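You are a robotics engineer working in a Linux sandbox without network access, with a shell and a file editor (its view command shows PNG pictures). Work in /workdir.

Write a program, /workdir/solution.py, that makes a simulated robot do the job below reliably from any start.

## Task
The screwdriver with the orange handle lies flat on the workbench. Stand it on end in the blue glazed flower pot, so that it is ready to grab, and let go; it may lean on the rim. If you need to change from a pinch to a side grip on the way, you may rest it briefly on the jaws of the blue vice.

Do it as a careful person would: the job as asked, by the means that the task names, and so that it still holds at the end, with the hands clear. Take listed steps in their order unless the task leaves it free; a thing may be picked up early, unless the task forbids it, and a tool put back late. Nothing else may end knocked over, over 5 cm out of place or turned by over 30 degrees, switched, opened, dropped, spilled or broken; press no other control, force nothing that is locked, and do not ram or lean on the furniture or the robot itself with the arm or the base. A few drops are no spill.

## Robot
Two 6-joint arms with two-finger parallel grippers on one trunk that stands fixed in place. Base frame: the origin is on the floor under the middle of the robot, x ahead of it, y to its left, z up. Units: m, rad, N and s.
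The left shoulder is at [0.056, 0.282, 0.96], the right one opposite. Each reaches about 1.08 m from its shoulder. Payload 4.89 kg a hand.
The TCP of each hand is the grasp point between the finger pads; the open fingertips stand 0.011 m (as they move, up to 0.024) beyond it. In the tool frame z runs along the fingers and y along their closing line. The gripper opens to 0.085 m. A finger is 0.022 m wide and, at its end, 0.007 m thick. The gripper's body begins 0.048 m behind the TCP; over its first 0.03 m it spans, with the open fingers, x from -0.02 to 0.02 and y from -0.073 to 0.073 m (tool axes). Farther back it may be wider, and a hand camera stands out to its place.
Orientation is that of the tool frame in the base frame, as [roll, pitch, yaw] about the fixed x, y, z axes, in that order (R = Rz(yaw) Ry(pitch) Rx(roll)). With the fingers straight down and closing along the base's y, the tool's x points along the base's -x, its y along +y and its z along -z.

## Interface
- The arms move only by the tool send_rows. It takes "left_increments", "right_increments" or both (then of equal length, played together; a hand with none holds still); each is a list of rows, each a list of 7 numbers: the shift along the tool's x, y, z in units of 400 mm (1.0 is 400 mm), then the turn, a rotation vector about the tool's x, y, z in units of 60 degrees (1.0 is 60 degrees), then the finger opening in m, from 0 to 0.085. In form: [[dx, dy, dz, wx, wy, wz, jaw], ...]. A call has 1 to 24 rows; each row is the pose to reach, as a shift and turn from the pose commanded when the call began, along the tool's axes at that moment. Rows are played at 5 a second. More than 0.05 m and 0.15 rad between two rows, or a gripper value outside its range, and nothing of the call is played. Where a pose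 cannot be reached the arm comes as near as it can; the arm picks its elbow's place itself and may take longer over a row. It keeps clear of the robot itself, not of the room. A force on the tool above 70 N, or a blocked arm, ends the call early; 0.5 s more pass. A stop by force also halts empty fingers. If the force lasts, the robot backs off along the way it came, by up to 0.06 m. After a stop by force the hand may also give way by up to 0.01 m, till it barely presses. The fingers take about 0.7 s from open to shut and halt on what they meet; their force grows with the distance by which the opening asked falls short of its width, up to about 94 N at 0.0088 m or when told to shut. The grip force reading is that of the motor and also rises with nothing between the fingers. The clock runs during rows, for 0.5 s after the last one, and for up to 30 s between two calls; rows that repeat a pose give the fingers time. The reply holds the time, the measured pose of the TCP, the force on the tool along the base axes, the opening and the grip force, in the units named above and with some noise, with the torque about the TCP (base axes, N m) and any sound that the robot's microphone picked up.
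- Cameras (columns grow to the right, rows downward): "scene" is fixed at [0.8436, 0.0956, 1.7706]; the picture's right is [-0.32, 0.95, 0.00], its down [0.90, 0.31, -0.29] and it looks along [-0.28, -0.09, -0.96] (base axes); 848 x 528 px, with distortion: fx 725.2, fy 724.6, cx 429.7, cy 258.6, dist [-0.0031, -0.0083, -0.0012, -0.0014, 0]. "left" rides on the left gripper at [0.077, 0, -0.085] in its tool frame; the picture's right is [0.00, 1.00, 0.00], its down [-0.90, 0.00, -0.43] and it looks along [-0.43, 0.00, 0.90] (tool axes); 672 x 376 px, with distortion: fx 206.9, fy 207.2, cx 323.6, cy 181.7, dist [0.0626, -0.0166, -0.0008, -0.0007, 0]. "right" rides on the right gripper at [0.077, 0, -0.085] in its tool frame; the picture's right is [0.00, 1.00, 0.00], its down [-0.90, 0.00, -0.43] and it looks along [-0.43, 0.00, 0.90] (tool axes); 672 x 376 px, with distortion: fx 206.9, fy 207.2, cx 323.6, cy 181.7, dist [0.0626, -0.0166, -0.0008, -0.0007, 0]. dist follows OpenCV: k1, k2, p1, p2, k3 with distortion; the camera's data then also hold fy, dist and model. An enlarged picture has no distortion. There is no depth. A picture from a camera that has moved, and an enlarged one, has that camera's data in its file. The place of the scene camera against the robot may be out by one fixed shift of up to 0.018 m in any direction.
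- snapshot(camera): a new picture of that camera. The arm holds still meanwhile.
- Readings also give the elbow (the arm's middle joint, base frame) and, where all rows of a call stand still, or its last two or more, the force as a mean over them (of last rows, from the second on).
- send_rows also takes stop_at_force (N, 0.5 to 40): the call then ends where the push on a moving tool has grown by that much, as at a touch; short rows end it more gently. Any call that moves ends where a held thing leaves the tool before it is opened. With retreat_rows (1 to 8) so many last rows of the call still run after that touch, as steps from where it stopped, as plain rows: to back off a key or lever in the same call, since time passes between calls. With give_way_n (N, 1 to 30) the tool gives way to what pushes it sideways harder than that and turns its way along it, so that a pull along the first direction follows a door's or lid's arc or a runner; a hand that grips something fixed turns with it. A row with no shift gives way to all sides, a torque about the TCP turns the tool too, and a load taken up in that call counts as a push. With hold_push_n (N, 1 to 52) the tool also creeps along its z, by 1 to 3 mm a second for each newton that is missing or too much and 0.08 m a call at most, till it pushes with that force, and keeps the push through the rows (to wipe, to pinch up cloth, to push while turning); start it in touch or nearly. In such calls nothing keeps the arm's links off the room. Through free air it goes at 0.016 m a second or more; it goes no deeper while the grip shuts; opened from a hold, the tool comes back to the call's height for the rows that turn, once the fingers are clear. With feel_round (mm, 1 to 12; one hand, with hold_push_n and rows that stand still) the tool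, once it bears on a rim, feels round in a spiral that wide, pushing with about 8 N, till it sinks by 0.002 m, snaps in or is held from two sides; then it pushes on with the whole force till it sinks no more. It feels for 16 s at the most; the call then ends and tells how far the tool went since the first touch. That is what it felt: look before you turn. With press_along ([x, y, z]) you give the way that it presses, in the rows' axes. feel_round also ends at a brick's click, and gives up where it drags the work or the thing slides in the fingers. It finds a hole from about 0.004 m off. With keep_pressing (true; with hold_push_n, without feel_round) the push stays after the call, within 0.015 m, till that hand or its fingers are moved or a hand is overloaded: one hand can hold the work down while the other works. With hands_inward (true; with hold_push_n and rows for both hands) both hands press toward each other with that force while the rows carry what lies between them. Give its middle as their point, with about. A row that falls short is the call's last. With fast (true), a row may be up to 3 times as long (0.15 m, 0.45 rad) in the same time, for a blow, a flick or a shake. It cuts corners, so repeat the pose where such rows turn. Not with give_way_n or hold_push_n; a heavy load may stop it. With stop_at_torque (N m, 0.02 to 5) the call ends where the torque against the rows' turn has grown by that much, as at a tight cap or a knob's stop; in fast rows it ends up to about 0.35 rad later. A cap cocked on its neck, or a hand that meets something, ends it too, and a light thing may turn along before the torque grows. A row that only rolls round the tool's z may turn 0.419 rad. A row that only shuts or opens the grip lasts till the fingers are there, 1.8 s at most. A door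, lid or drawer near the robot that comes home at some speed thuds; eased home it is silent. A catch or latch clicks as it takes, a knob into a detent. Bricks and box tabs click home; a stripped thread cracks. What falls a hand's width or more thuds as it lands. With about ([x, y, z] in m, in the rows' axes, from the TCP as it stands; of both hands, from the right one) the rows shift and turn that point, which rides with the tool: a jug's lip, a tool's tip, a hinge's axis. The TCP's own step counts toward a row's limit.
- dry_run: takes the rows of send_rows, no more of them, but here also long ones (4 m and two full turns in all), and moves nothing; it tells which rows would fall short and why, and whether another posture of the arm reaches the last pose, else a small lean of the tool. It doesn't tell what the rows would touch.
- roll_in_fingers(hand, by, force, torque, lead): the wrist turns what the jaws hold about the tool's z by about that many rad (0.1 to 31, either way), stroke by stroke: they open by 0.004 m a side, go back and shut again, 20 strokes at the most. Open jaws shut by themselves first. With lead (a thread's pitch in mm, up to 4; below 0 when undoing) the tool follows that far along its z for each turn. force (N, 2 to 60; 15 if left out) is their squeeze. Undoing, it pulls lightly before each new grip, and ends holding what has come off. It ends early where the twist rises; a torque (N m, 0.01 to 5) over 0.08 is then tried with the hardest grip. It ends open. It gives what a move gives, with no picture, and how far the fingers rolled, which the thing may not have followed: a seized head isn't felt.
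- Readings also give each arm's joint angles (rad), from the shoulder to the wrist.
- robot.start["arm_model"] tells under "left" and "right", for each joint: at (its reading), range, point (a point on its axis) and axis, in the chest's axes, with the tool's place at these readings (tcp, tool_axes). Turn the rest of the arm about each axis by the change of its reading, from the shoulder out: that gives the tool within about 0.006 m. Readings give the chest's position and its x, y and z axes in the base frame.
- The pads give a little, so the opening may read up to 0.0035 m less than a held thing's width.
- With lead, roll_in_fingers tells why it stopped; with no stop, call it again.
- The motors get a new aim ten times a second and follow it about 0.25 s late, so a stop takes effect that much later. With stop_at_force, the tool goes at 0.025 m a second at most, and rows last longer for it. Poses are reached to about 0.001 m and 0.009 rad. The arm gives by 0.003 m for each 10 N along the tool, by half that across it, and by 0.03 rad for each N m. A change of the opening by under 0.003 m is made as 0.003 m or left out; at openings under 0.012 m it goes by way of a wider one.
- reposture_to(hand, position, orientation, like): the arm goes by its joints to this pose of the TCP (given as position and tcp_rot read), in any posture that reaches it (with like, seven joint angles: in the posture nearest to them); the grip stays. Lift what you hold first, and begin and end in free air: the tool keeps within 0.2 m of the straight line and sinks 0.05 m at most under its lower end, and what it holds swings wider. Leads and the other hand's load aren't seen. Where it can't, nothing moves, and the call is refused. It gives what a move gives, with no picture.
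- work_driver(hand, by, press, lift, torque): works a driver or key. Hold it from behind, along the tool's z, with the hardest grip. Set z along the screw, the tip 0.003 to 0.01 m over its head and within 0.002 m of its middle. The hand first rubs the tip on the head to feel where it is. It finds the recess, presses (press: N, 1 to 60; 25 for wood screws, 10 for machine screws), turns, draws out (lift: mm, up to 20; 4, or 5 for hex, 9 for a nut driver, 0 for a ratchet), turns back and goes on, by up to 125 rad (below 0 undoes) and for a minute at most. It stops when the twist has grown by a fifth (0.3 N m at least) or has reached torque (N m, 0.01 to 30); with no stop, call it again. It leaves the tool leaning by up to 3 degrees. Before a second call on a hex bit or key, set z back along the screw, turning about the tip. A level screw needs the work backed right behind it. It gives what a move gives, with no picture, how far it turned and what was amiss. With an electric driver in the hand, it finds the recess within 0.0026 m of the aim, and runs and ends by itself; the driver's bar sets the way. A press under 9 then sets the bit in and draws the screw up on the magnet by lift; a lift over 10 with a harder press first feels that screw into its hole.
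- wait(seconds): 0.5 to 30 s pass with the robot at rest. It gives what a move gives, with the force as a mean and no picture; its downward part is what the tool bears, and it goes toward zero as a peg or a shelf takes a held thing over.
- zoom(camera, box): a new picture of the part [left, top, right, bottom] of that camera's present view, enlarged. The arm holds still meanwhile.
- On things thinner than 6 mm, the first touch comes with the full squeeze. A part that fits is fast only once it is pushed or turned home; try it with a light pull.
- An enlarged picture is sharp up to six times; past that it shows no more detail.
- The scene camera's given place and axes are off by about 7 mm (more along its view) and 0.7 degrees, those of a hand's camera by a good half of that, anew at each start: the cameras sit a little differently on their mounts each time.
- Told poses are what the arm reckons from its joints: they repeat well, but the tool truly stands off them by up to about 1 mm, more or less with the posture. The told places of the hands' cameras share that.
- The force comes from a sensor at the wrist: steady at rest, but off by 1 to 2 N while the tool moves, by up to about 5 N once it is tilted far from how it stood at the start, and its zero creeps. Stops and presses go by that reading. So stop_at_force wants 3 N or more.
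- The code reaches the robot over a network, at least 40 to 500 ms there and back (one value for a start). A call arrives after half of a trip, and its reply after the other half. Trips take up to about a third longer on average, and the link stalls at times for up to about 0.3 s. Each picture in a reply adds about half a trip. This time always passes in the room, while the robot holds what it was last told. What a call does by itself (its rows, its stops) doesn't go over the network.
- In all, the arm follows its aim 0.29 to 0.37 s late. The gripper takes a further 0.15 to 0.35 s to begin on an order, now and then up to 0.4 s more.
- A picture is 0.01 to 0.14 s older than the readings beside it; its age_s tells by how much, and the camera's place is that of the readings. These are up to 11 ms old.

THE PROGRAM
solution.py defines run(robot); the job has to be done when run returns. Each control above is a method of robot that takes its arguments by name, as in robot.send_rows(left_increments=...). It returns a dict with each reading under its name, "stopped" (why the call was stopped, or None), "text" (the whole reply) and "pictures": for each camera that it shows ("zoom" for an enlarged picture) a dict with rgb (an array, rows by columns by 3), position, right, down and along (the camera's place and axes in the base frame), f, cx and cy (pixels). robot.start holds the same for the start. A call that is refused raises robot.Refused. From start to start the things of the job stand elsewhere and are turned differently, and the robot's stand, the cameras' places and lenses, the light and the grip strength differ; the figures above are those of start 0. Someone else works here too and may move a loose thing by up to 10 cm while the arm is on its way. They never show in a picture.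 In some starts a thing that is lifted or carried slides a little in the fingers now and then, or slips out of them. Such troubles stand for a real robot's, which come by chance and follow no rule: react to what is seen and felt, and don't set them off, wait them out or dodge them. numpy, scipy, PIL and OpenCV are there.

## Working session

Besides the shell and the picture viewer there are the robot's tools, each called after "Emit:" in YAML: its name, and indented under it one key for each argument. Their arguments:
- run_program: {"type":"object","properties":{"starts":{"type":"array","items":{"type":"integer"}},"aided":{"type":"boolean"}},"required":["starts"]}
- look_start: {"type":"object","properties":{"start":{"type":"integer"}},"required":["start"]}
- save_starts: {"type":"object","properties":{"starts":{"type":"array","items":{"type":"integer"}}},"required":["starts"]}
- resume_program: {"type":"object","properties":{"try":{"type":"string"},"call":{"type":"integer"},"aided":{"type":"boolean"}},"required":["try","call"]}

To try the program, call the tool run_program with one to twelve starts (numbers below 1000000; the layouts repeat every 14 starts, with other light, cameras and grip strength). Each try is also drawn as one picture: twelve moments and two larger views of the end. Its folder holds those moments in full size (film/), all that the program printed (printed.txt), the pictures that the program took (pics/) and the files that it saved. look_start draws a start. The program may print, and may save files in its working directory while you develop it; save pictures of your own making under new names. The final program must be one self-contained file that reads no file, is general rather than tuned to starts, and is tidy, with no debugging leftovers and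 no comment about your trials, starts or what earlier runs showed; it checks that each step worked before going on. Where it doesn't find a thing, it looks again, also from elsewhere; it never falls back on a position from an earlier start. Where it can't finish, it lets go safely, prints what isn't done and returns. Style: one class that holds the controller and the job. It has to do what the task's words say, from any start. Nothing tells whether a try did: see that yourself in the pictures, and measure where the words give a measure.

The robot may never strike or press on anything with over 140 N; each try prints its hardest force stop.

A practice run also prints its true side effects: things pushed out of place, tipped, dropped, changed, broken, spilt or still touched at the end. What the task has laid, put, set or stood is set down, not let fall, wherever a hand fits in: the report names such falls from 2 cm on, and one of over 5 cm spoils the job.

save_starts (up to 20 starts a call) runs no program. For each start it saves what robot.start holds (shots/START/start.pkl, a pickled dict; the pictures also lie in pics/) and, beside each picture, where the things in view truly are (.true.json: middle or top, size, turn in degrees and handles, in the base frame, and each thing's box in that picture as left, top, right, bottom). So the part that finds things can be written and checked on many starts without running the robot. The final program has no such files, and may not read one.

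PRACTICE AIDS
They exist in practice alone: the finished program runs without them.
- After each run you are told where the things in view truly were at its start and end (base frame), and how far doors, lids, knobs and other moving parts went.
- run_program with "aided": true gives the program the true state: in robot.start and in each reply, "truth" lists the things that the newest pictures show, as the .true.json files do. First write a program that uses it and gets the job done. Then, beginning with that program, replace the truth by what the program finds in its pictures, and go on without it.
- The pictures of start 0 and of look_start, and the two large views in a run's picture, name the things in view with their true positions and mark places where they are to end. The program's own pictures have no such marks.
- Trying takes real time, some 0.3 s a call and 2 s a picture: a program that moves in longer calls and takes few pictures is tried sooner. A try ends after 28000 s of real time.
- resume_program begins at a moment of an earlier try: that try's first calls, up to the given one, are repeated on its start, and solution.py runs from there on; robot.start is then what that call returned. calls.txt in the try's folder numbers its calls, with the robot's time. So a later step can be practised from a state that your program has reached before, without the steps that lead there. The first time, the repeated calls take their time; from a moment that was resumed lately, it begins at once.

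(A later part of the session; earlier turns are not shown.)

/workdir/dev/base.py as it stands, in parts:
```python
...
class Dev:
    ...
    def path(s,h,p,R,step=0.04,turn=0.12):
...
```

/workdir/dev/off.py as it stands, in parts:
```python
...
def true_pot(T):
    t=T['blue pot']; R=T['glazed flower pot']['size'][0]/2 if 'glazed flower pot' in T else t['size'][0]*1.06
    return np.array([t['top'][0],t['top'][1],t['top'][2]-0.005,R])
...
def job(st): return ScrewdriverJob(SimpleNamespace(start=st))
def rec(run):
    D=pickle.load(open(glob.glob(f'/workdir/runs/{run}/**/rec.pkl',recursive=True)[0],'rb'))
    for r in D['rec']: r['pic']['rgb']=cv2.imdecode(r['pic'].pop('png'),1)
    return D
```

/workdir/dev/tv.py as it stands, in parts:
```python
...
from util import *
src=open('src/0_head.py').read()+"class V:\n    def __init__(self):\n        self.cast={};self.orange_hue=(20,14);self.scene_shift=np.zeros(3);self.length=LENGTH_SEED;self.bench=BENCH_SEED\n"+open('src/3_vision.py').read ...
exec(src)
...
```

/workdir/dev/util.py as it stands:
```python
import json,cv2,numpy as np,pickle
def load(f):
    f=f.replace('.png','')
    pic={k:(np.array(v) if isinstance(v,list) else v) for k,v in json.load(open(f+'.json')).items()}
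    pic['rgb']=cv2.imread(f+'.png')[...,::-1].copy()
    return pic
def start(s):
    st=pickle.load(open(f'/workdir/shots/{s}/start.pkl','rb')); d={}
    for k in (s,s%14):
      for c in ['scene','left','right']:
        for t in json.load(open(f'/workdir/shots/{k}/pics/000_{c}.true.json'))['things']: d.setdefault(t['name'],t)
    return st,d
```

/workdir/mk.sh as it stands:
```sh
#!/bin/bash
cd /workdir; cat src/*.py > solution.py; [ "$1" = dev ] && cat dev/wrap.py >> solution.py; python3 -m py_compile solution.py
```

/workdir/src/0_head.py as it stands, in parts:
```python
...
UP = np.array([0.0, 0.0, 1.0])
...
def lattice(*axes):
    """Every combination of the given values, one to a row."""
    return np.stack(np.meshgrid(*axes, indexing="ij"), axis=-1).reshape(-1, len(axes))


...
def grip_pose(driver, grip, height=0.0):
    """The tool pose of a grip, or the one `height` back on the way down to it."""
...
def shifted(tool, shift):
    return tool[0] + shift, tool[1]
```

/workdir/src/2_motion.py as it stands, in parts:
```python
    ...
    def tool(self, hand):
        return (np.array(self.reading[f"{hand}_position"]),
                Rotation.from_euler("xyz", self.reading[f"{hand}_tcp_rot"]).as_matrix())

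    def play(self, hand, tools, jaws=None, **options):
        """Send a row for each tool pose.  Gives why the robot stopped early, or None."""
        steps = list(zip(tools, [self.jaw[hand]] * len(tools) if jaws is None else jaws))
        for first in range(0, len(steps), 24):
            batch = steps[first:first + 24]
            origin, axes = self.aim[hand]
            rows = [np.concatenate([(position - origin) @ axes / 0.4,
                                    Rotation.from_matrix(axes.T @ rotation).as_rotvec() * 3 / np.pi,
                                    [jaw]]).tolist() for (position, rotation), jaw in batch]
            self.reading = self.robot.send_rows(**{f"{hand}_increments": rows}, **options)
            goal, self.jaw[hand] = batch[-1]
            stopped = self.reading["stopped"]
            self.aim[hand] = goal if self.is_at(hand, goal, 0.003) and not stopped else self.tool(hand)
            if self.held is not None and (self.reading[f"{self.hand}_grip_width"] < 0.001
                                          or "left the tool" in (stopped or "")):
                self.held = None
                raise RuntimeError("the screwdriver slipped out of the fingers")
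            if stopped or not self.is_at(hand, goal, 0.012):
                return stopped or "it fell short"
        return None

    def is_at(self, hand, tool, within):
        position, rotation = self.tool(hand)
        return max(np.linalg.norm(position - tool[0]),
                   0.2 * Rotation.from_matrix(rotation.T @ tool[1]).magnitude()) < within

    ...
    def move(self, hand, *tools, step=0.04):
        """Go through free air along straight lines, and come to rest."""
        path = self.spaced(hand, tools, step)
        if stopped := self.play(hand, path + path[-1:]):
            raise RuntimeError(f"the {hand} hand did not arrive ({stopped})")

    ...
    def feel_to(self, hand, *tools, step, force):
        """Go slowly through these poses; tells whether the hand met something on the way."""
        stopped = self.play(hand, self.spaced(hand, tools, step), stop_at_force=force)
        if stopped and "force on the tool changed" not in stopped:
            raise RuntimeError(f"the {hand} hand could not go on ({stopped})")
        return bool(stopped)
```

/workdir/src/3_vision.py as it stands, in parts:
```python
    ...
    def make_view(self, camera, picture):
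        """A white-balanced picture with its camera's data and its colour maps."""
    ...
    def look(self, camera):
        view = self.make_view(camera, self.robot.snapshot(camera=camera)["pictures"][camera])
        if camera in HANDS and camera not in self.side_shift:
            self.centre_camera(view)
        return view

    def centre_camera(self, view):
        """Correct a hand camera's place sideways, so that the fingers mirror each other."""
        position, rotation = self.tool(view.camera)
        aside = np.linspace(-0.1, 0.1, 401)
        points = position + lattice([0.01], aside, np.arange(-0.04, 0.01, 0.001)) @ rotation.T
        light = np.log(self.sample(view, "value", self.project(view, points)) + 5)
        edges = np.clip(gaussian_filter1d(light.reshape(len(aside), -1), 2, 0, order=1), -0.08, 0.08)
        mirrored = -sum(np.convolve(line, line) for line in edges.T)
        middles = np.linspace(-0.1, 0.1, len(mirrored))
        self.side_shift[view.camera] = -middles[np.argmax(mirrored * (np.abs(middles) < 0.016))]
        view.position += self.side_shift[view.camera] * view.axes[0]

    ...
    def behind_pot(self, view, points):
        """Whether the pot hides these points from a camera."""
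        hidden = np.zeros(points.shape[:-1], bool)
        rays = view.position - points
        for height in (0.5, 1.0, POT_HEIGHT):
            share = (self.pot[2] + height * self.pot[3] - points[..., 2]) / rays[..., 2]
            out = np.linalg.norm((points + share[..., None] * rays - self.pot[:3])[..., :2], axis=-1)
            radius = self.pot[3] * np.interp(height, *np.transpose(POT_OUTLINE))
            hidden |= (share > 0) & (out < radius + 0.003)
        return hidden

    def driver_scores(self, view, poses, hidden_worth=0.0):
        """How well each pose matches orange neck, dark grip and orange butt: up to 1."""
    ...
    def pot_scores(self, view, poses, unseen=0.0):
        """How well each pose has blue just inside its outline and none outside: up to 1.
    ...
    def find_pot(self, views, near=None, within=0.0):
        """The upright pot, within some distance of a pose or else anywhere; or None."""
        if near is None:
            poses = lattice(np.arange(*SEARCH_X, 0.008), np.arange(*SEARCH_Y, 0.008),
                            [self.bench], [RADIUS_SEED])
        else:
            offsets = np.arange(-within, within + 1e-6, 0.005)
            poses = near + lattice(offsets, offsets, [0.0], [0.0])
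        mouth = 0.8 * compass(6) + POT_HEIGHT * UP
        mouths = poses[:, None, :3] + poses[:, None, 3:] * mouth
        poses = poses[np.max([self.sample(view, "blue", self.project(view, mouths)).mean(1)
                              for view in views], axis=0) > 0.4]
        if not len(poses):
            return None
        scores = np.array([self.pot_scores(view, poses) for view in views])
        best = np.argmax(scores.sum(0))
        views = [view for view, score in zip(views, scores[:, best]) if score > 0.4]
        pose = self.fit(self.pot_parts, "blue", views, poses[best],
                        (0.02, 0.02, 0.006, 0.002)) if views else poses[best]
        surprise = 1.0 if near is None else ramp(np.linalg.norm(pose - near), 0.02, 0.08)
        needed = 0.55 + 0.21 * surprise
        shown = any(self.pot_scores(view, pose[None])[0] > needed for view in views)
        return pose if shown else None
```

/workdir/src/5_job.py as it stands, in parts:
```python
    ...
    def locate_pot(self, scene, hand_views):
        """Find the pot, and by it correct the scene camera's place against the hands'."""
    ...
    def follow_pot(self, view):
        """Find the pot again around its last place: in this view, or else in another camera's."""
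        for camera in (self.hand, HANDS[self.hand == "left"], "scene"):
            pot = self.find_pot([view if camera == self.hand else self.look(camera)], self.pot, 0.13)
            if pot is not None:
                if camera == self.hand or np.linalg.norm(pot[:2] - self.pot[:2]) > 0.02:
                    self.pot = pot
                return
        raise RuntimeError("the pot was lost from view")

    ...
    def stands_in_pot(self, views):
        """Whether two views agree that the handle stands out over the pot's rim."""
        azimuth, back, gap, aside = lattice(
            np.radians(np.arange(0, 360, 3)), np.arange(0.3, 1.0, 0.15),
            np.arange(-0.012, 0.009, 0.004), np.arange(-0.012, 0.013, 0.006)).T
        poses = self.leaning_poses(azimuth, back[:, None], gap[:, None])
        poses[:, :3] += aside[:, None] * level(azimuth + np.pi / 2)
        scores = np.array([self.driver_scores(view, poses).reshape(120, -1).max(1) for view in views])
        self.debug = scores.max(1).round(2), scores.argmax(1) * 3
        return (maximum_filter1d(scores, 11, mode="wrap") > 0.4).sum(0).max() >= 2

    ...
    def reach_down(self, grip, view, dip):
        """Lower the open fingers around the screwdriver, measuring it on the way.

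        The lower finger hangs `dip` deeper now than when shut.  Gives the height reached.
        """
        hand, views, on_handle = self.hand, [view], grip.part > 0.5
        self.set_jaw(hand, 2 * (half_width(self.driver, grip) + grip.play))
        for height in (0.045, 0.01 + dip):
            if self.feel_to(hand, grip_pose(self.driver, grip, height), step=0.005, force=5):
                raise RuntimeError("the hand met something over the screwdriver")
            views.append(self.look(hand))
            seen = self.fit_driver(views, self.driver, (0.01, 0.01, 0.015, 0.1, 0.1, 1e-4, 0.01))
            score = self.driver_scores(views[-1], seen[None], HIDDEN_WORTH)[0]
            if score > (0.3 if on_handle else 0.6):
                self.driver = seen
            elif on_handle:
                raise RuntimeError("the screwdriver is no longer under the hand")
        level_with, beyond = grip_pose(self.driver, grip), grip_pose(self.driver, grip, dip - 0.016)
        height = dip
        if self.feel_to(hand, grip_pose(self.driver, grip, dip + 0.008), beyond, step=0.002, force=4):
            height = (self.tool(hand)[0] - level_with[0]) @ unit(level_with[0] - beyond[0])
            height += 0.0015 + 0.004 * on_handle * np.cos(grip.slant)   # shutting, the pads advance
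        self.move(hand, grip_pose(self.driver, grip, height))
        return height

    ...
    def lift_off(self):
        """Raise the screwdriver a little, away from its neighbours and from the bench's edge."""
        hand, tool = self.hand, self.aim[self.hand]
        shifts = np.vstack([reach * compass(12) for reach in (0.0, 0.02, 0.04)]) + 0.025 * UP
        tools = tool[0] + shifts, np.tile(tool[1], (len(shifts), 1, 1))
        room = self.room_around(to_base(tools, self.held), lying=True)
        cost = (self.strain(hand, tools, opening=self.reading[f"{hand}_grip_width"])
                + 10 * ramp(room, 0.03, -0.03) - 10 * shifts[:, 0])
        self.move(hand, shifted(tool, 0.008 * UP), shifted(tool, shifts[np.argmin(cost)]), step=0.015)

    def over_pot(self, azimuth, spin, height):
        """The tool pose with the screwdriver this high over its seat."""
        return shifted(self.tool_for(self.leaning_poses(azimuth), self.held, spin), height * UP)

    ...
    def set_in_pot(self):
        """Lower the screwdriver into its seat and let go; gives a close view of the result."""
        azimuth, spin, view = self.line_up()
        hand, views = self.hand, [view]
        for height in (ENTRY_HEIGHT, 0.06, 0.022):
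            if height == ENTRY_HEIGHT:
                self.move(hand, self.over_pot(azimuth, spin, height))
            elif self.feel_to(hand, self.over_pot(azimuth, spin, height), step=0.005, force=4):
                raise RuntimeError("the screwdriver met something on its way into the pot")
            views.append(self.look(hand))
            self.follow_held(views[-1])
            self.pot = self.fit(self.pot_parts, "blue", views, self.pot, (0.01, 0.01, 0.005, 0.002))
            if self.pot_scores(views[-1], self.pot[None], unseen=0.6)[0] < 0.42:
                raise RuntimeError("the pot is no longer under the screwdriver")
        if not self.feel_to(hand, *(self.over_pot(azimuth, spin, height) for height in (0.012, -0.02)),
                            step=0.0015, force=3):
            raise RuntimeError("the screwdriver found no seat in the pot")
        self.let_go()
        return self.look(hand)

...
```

```bash
cd /workdir; cat dev/wrap.py; cat dev/mv.py; ls runs/021_start46/pics | head -20; grep -v '^ *#' runs/021_start46/log.txt | head -8
```

```text
# ---- development wrapper: logging only
import pickle
class _Spy:
    def __init__(s,robot,log): s._r=robot; s.start=robot.start; s.Refused=robot.Refused; s.log=log; s.T={}; s.rec=[]; s.last=robot.start; s.n=0; s.job=None
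    def __getattr__(s,name):
        f=getattr(s._r,name)
        def g(**k):
            r=f(**k); s.n+=1
            if 'time_s' in r: s.last=r
            for t in r.get('truth',[]) if r['pictures'] else []:
                o=s.T.get(t['name']); s.T[t['name']]=t; c='centre' if 'centre' in t else 'top'
                if o and t['name']!='glazed flower pot' and np.linalg.norm(np.array(o[c])-t[c])>0.003 and (t['name']!='cross screwdriver' or s.job.held is None): s.log('MOVED',t['name'],o[c],t[c],o.get('yaw'),t.get('yaw'))
            for c,p in r['pictures'].items():
                q={a:b for a,b in p.items() if a!='rgb'}; q['png']=cv2.imencode('.png',p['rgb'])[1]
                import inspect
                s.rec.append(dict(cam=c,pic=q,T=dict(s.T),held=s.job.held is not None,hand=s.job.hand,where=[f.function for f in inspect.stack()[2:5]],r={a:b for a,b in s.last.items() if a not in('pictures','truth','text')}))
                s.log('  #%d pic %d %s'%(s.n,len(s.rec)-1,c))
            if name=='send_rows':
                h='left' if 'left_increments' in k else 'right'
                ex={a:b for a,b in r.items() if a not in s.start and 'allow' not in a and 'mean' not in a and 'stopped' not in a}
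                s.log('  #%d t%.1f %s n%d %s w%.4f f%.0f F%s %s %s'%(s.n,r['time_s'],h[0],len(k[h+'_increments']),r[h+'_position'],r[h+'_grip_width'],r[h+'_finger_force'],r[h+'_contact_force'],(r['stopped'] or '').replace('the force on the tool changed by as much as was asked','TOUCH').split('; the commanded')[0],ex or ''))
            return r
        return g
def _td(T):
    sd=T['cross screwdriver']
    c=np.array(sd['centre']); h=np.array(sd['handles'][0]); L=sd['size'][0]; yaw=np.radians(sd['yaw']); tilt=np.radians(sd['tilt'])
    if sd['tilt']==0: a,z=-level(yaw),UP
    else:
        e,r=lattice(np.arcsin(unit(h-c)[2])+np.arange(-.08,.08,.002),np.radians(np.arange(0,181,1.))).T
        a=-np.cos(e)[:,None]*level(yaw)+np.sin(e)[:,None]*UP; u=np.sin(e)[:,None]*level(yaw)+np.cos(e)[:,None]*UP; w=level(yaw+np.pi/2)
        z=np.cos(r)[:,None]*u+np.sin(r)[:,None]*w*(-np.sign((h-c)@w))
        k=np.argmin((((h-c)-L*(.277*a-.006*z))**2).sum(1)/.0004**2+((np.arccos(z[:,2])-tilt)/.005)**2+(r>.2)*3); a,z=a[k],(z[k] if r[k]>.5 else u[k])
    butt=c+.44*L*a; a=unit(a+.0575*z)
    return drivers(butt-(.94-GRIP_AT)*L*a,a,L)
def _tp(T):
    t=T['blue pot']; R=T['glazed flower pot']['size'][0]/2 if 'glazed flower pot' in T else t['size'][0]*1.06
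    return np.array([t['top'][0],t['top'][1],t['top'][2]-0.005,R])
def run(robot):
    np.set_printoptions(suppress=True,linewidth=200,precision=3)
    out=open('log.txt','w')
    def log(*a): out.write(' '.join(map(str,a))+'\n'); out.flush()
    import builtins
    def both(*a): log('PRINT',*a); builtins.print(*a)
    globals()['print']=both
    spy=_Spy(robot,log); J=ScrewdriverJob(spy); spy.job=J
    mm=lambda v:np.round(np.asarray(v)*1000,1)
    def derr(d):
        if d is None: return None
        if 'cross screwdriver' not in spy.T: return d
        t=_td(spy.T); return 'grip err %s tip err %s dL %s'%(mm((d-t)[:3]),mm(along(d,0)-along(t,0)),mm(d[6]-t[6]))
    def perr(p):
        if p is None: return None
        return 'err %s'%mm(p-_tp(spy.T)) if 'blue pot' in spy.T else p
    def heldinfo(r):
        if J.held is None: return None
        tl=J.tool(J.hand); f=lambda h:'%s %.1f'%(mm(h[:3]),np.degrees(np.arctan2(-h[5],-h[3])))
        return '%s est %s'%(r,f(J.held))+(' true %s '%f(to_tool(tl,_td(spy.T)))+derr(to_base(tl,J.held))+' pot %s'%perr(J.pot) if spy.T else '')
    def hook(name,fmt):
        if not hasattr(J,name): return
        f=getattr(J,name)
        def g(*a,**k):
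            if fmt is None: log(name.upper())
            r=f(*a,**k)
            if fmt: log(name,fmt(r))
            return r
        setattr(J,name,g)
    hook('locate_pot',lambda p:'%s shift %s'%(perr(p),mm(J.scene_shift))); hook('find_lying_driver',derr); [hook(n,lambda b:b[1] and (round(float(b[0]),2),b[1],float(b[2][0]),np.degrees(b[2][1:4]),float(b[2][4]))) for n in ('plan_grip','plan_fetching')]
    hook('follow_pot',lambda r:perr(J.pot)); hook('follow_held',heldinfo); hook('stands_in_pot',lambda r:(r,getattr(J,'debug',''))); hook('line_up',lambda r:np.degrees(r[:2]))
    for n in ('survey','pick_up','set_in_pot','lay_down','get_clear'): hook(n,None)
    lg=J.let_go
    def let_go():
        if 'truth' in robot.start: J.look(J.hand)
        log('LET_GO',heldinfo(''))
        if spy.T: t=_td(spy.T); log('SEAT lean %.0f tip'%np.degrees(np.arccos(t[5])),mm(along(t,0)-_tp(spy.T)[:3]))
        lg()
    J.let_go=let_go
    try: J.run()
    finally:
        if spy.T:
            t=_td(spy.T); log('END lean %.0f tip'%np.degrees(np.arccos(t[5])),mm(along(t,0)-_tp(spy.T)[:3]))
        pickle.dump(dict(rec=spy.rec,start={a:b for a,b in robot.start.items() if a!='pictures'}),open('rec.pkl','wb'))
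from off import *
# mv.py run:where-or-indices ... : montage of recorded pictures with true outlines
out=[]
for a in sys.argv[1:]:
    run,sel=a.split(':'); D=rec(run); J=job(D['start'])
    for r in D['rec'][:3]: J.make_view(r['cam'],r['pic'])
    idx=list(map(int,sel.split(','))) if sel[0] in '-0123456789' else [i for i,r in enumerate(D['rec']) if sel in r['where'] and r['cam']==r['hand']]
    for i in idx:
        r=D['rec'][i]; v=J.make_view(r['cam'],r['pic']); im=r['pic']['rgb'][...,::-1].copy(); P=lambda x:tuple(J.project(v,x).round().astype(int).tolist()); txt=''
        if r['T'] and 'cross screwdriver' in r['T']:
            d=true_driver(r['T']['cross screwdriver']); p=true_pot(r['T'])
            for part in J.pot_parts(p):
                for a,b in J.outline(v,part,False): cv2.line(im,P(part[a]),P(part[b]),(0,255,0),1)
            cv2.circle(im,P(along(d,0)),3,(0,0,255),1); txt=' pot %.2f drv %.2f'%(J.pot_scores(v,p[None])[0],J.driver_scores(v,d[None])[0])
        im=cv2.resize(im,(672,376)); cv2.putText(im,f'{run} {i} {r["cam"]}'+txt,(5,15),0,.5,(0,255,255)); out.append(im)
while len(out)%3: out.append(0*out[0])
cv2.imwrite('/workdir/my/m.png',np.vstack([np.hstack(out[i:i+3]) for i in range(0,len(out),3)]))
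000_left.json
000_left.png
000_right.json
000_right.png
000_scene.json
000_scene.png
003_scene.json
003_scene.png
004_left.json
004_left.png
005_right.json
005_right.png
008_right.json
008_right.png
010_right.json
010_right.png
014_right.json
014_right.png
018_scene.json
018_scene.png
SURVEY
locate_pot err [24.2 20.7 -8.   1.8] shift [26.1 27.7  0. ]
stands_in_pot (np.False_, (array([0., 0., 0.], dtype=float32), array([  0, 276,   0])))
PICK_UP
find_lying_driver grip err [23.3 20.1 -9.4] tip err [23.8 18.9 -9.7] dL 1.0
plan_grip (0.26, 'right', 0.78, array([43.,  0.,  0.]), 0.012)
find_lying_driver grip err [-7.1  0.3 -6.6] tip err [-0.2 -1.9 -7.3] dL 9.3
follow_pot err [-0.9  4.7 -7.3  1.6]
```

```bash
cd /workdir/dev; cat off.py; python3 mv.py 021_start46:0,1,2; cat > q46.py <<'E'
from off import *
D=rec('021_start46'); J=job(D['start'])
V=[]
for r in D['rec'][:3]:
    J.reading=r['r']; v=J.make_view(r['cam'],r['pic'])
    if r['cam']!='scene': J.centre_camera(v)
    V.append(v)
print(J.side_shift)
p=true_pot(D['rec'][0]['T'])
for v in V:
    q=J.find_pot([v]); print(v.camera, None if q is None else ((q-p)*1000).round(1), J.pot_scores(v,p[None]))
E
python3 q46.py
```

```text
import sys,time,glob; sys.path.insert(0,'/workdir/dev')
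from util import *
exec(''.join(open(f).read() for f in sorted(glob.glob('/workdir/src/*.py'))))
np.set_printoptions(suppress=True,linewidth=200,precision=3)
def true_driver(sd):
    c=np.array(sd['centre']); h=np.array(sd['handles'][0]); L=sd['size'][0]; yaw=np.radians(sd['yaw']); tilt=np.radians(sd['tilt'])
    if sd['tilt']==0: a,z=-level(yaw),UP
    else:
        e,r=lattice(np.arcsin(unit(h-c)[2])+np.arange(-.08,.08,.002),np.radians(np.arange(0,181,1.))).T
        a=-np.cos(e)[:,None]*level(yaw)+np.sin(e)[:,None]*UP; u=np.sin(e)[:,None]*level(yaw)+np.cos(e)[:,None]*UP; w=level(yaw+np.pi/2)
        z=np.cos(r)[:,None]*u+np.sin(r)[:,None]*w*(-np.sign((h-c)@w))
        k=np.argmin((((h-c)-L*(.277*a-.006*z))**2).sum(1)/.0004**2+((np.arccos(z[:,2])-tilt)/.005)**2+(r>.2)*3); a,z=a[k],(z[k] if r[k]>.5 else u[k])
    butt=c+.44*L*a; a=unit(a+.0575*z)
    return drivers(butt-(.94-GRIP_AT)*L*a,a,L)
def true_pot(T):
    t=T['blue pot']; R=T['glazed flower pot']['size'][0]/2 if 'glazed flower pot' in T else t['size'][0]*1.06
    return np.array([t['top'][0],t['top'][1],t['top'][2]-0.005,R])
def true_vice(T):
    if 'bench vice jaw' not in T: return np.array([[0.75,-0.3,0.9]])
    J=np.array(T['bench vice jaw']['centre'])-[0,0,.081]; a=unit(np.array(T['bench vice jaw']['axis'])); M=np.array([a,np.cross(UP,a),UP])
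    B=[((-0.025,0.025),(-0.058,0.058),(0.04,0.13)),((0.075,0.115),(-0.058,0.058),(0.0,0.13)),((0.115,0.185),(-0.04,0.04),(0,0.09)),((0.035,0.2),(-0.072,0.072),(0,0.018)),((-0.06,-0.04),(-0.095,0.095),(0.045,0.065))]
    return J+np.vstack([lattice(*[np.linspace(*r,6) for r in b]) for b in B])@M
def job(st): return ScrewdriverJob(SimpleNamespace(start=st))
def rec(run):
    D=pickle.load(open(glob.glob(f'/workdir/runs/{run}/**/rec.pkl',recursive=True)[0],'rb'))
    for r in D['rec']: r['pic']['rgb']=cv2.imdecode(r['pic'].pop('png'),1)
    return D
{'left': np.float64(0.003250000000000003), 'right': np.float64(0.003500000000000003)}
scene [-2.  -6.9 -9.5  0.2] [0.385]
left [  5.6 -20.3  -9.8   1.7] [0.619]
right [25.2 21.5 -9.4  2.4] [0.652]
```

View /workdir/my/m.png

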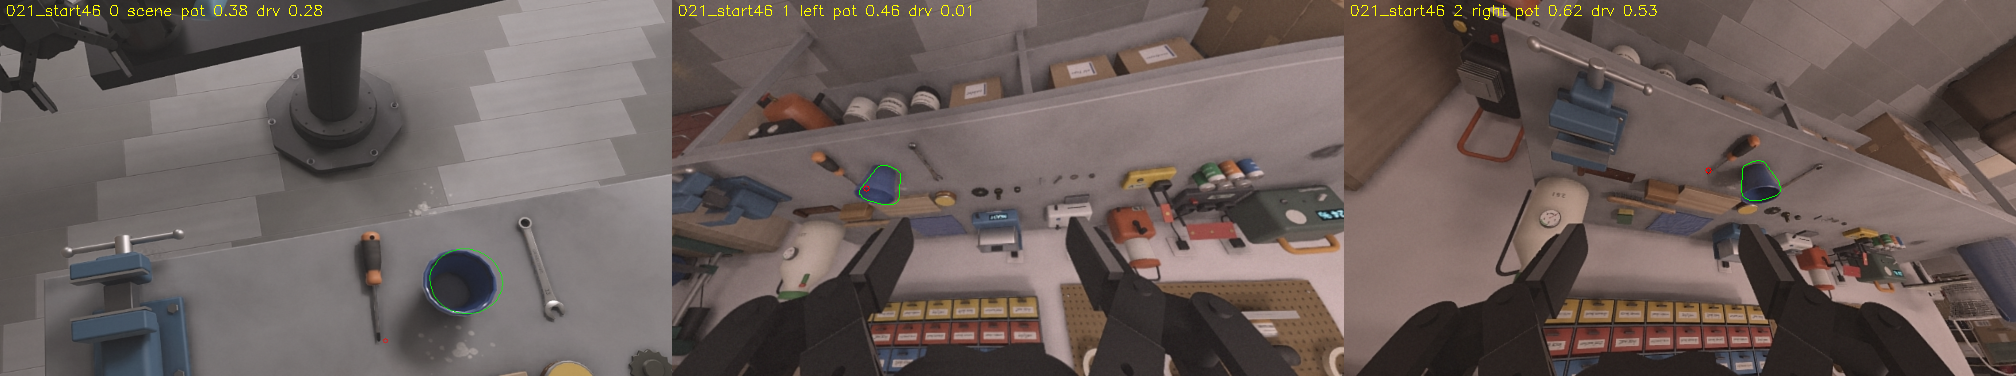

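```bash
cd /workdir/dev; cat > tlp.py <<'E'
from off import *
import os
E=[]
for d in sorted(glob.glob('/workdir/runs/01[5-7]_start*')+glob.glob('/workdir/runs/021_start*')):
    run=os.path.basename(d)
    try: D=pickle.load(open(glob.glob(d+'/**/rec.pkl',recursive=True)[0],'rb'))
    except Exception: continue
    R=D['rec'][:3]
    if [r['cam'] for r in R]!=['scene','left','right']: continue
    J=job(D['start']); V=[]
    for r in R:
        r['pic']['rgb']=cv2.imdecode(r['pic'].pop('png'),1)
        J.reading=r['r']; v=J.make_view(r['cam'],r['pic'])
        if r['cam']!='scene': J.centre_camera(v)
        V.append(v)
    p=true_pot(R[0]['T']); t=time.time()
    q=J.locate_pot(V[0],V[1:]); e=(q-p)*1000; E.append(e)
    print(run,e.round(1),(J.scene_shift*1000).round(1),'%.2f'%(time.time()-t))
E=np.array(E); print(np.sqrt((E**2).mean(0)),np.abs(E).max(0))
E
python3 tlp.py
```

```text
015_start23 [-1.  -2.8 -2.5 -0.6] [ -2.  -10.9   0. ] 0.05
016_start13 [ 1.6 -4.5 -0.9 -0.1] [ 4.2 -0.3  0. ] 0.05
017_start24 [ 1.4 -0.   1.6 -1.2] [-7.5 -2.8 -0. ] 0.05
017_start25 [-2.6  1.3  5.7 -1.4] [10.3  0.6  0. ] 0.06
017_start26 [ 1.2 -4.7 -0.5 -1.1] [ 7.4 -0.4 -0. ] 0.05
017_start27 [-3.6 -3.5  2.4 -0.3] [-11.  -8.  -0.] 0.05
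017_start28 [-3.5 -5.3  3.6 -0.9] [ -3.1 -25.1   0. ] 0.05
017_start29 [-2.1 -4.9  1.5 -0.2] [-7.6 13.1  0. ] 0.05
017_start30 [ 4.   1.   1.2 -0. ] [ -5.5 -15.4  -0. ] 0.05
017_start31 [-0.8 -0.2  3.4 -0.7] [-16.7  13.4  -0. ] 0.05
017_start32 [ 2.3 -0.5  3.4  0.1] [-3.8 11.5 -0. ] 0.05
017_start33 [-0.7 -4.  -5.7 -0.8] [-14.  -24.5   0. ] 0.05
017_start34 [ 5.6 -2.8  2.9 -1. ] [  1.7 -24.7  -0. ] 0.06
017_start35 [-1.9 -3.5  1.6 -1.4] [ -8.8 -13.7  -0. ] 0.05
021_start36 [ 2.8 -1.9 -6.1 -0.5] [-9.7  9.2 -0. ] 0.05
021_start37 [ 4.3 -3.1 -3.4 -0.4] [ 16.3 -10.2   0. ] 0.05
021_start38 [ 0.4 -1.   1.4 -0.9] [36.3 18.3 -0. ] 0.05
021_start39 [-2.  -2.1 10.7 -1.7] [-10.6 -12.    0. ] 0.05
021_start40 [ 1.7 -4.5  4.  -0.8] [13.   4.3 -0. ] 0.06
021_start41 [ 5.5 -4.2  1.2 -0.6] [ 6.3 -6.7 -0. ] 0.06
021_start42 [ 1.7 -0.7 -0.6 -1. ] [  3.6 -16.4   0. ] 0.05
021_start43 [-10.6  -4.5   1.2  -0.1] [-9.6  5.3 -0. ] 0.05
021_start44 [ 9.1 -5.6 -4.4  0. ] [23.6 -0.3  0. ] 0.05
021_start45 [ 0.2 -1.1 -6.  -0.6] [-6.3 -0.6 -0. ] 0.05
021_start46 [24.2 20.7 -8.   1.8] [26.1 27.7  0. ] 0.05
021_start47 [ 3.1 -3.5  1.3 -0.9] [ 9.5 -1.8 -0. ] 0.05
[6.078 5.212 4.109 0.899] [24.25  20.729 10.735  1.833]
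```

```bash
cd /workdir; cp -r src src_bak4; cat dev/ed.py; cd dev; python3 - <<'E'
import re
def sub(f,a,b):
    p='/workdir/src/'+f; s=open(p).read(); assert s.count(a)==1,(f,a,s.count(a)); open(p,'w').write(s.replace(a,b))
sub('3_vision.py',"""            poses = near + lattice(offsets, offsets, [0.0], [0.0])
""","""            rises = (-0.01, 0.0, 0.01) if len(views) > 1 else (0.0,)
            poses = near + lattice(offsets, offsets, rises, [0.0])
""")
sub('2_motion.py',"""            self.aim[hand] = goal if self.is_at(hand, goal, 0.003) and not stopped else self.tool(hand)
""","""            arrived = not stopped and self.is_at(hand, goal, 0.003)
            self.aim[hand] = goal if arrived else self.tool(hand)
""")
sub('3_vision.py',"""        edges = np.clip(gaussian_filter1d(light.reshape(len(aside), -1), 2, 0, order=1), -0.08, 0.08)
""","""        edges = gaussian_filter1d(light.reshape(len(aside), -1), 2, 0, order=1).clip(-0.08, 0.08)
""")
sub('3_vision.py',"""            out = np.linalg.norm((points + share[..., None] * rays - self.pot[:3])[..., :2], axis=-1)
""","""            crossing = points + share[..., None] * rays
            out = np.linalg.norm(crossing[..., :2] - self.pot[:2], axis=-1)
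""")
sub('5_job.py',"""        scores = np.array([self.driver_scores(view, poses).reshape(120, -1).max(1) for view in views])
        self.debug = scores.max(1).round(2), scores.argmax(1) * 3
""","""        scores = [self.driver_scores(view, poses).reshape(120, -1).max(1) for view in views]
""")
sub('5_job.py',"""            pot = self.find_pot([view if camera == self.hand else self.look(camera)], self.pot, 0.13)
""","""            view = view if camera == self.hand else self.look(camera)
            pot = self.find_pot([view], self.pot, 0.13)
""")
sub('5_job.py',"""        level_with, beyond = grip_pose(self.driver, grip), grip_pose(self.driver, grip, dip - 0.016)
        height = dip
        if self.feel_to(hand, grip_pose(self.driver, grip, dip + 0.008), beyond, step=0.002, force=4):
""","""        short_of, level_with, beyond = (grip_pose(self.driver, grip, height)
                                        for height in (dip + 0.008, 0.0, dip - 0.016))
        height = dip
        if self.feel_to(hand, short_of, beyond, step=0.002, force=4):
""")
sub('5_job.py',"""        self.move(hand, shifted(tool, 0.008 * UP), shifted(tool, shifts[np.argmin(cost)]), step=0.015)
""","""        away = shifted(tool, shifts[np.argmin(cost)])
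        self.move(hand, shifted(tool, 0.008 * UP), away, step=0.015)
""")
sub('5_job.py',"""        if not self.feel_to(hand, *(self.over_pot(azimuth, spin, height) for height in (0.012, -0.02)),
                            step=0.0015, force=3):
""","""        short_of, beyond = (self.over_pot(azimuth, spin, height) for height in (0.012, -0.02))
        if not self.feel_to(hand, short_of, beyond, step=0.0015, force=3):
""")
E
python3 tlp.py; awk 'length>100{print FILENAME": "FNR": "length}' ../src/*.py
```

```text
def sub(p,a,b):
    p='/workdir/src/'+p; s=open(p).read(); assert a in s,(p,a); open(p,'w').write(s.replace(a,b))
def between(p,a,b,new):
    p='/workdir/src/'+p; s=open(p).read(); i=s.index(a); j=s.index(b,i) if b else len(s); open(p,'w').write(s[:i]+new+s[j:])
015_start23 [-0.7 -3.1 -0.7 -1. ] [ -1.9 -10.6   0. ] 0.09
016_start13 [ 1.6 -4.5 -0.9 -0.1] [ 4.2 -0.3  0. ] 0.07
017_start24 [ 1.3 -0.   2.  -1.3] [-7.7 -2.8 -0. ] 0.07
017_start25 [-2.6  1.3  5.7 -1.4] [10.3  0.6  0. ] 0.08
017_start26 [ 1.3 -4.6 -1.  -1. ] [ 7.5 -0.3 -0. ] 0.08
017_start27 [-3.6 -3.5  2.4 -0.3] [-11.  -8.  -0.] 0.07
017_start28 [-3.6 -5.3  3.9 -0.9] [ -3.2 -25.    0. ] 0.07
017_start29 [-2.  -5.2  3.3 -0.6] [-7.2 13.1 -0. ] 0.07
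017_start30 [ 4.   1.   1.2 -0. ] [ -5.5 -15.4  -0. ] 0.08
017_start31 [-0.9 -0.1  3.9 -0.9] [-16.5  13.6  -0. ] 0.08
017_start32 [ 2.1 -0.4  3.9 -0. ] [-4.1 11.5 -0. ] 0.07
017_start33 [-0.7 -4.  -5.7 -0.8] [-14.  -24.5   0. ] 0.07
017_start34 [ 5.6 -2.8  2.9 -1. ] [  1.7 -24.7  -0. ] 0.07
017_start35 [-1.9 -3.5  1.6 -1.4] [ -8.8 -13.7  -0. ] 0.06
021_start36 [ 2.9 -1.9 -6.5 -0.4] [-9.5  9.3 -0. ] 0.07
021_start37 [ 3.8 -2.7  1.6 -0.6] [15.5 -7.7  0. ] 0.08
021_start38 [ 0.4 -1.1  2.2 -1. ] [36.1 18.1 -0. ] 0.08
021_start39 [-2.  -2.1 10.7 -1.7] [-10.6 -12.    0. ] 0.07
021_start40 [ 1.6 -4.4  3.1 -0.6] [13.   4.4 -0. ] 0.07
021_start41 [ 5.5 -4.2  1.2 -0.6] [ 6.3 -6.7 -0. ] 0.07
021_start42 [ 1.7 -0.7 -0.6 -1. ] [  3.6 -16.4   0. ] 0.08
021_start43 [-10.6  -4.5   1.2  -0.1] [-9.6  5.3 -0. ] 0.08
021_start44 [ 9.4 -5.5 -5.3  0.3] [23.7 -0.3  0. ] 0.07
021_start45 [ 0.2 -1.1 -6.  -0.6] [-6.3 -0.6 -0. ] 0.07
021_start46 [-6.9 -4.7  3.9 -0.3] [-6.2  5.   0. ] 0.08
021_start47 [ 3.3 -3.2  3.5 -1.1] [ 9.3 -1.4 -0. ] 0.07
[4.035 3.37  3.989 0.862] [10.643  5.482 10.735  1.728]
```

```bash
cd /workdir; ./mk.sh; grep -n "debug\|truth\|pickle\|open(" solution.py; tail -5 solution.py
```

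```text
            print(f"The hands may not be clear: {failure}.")


def run(robot):
    ScrewdriverJob(robot).run()
```

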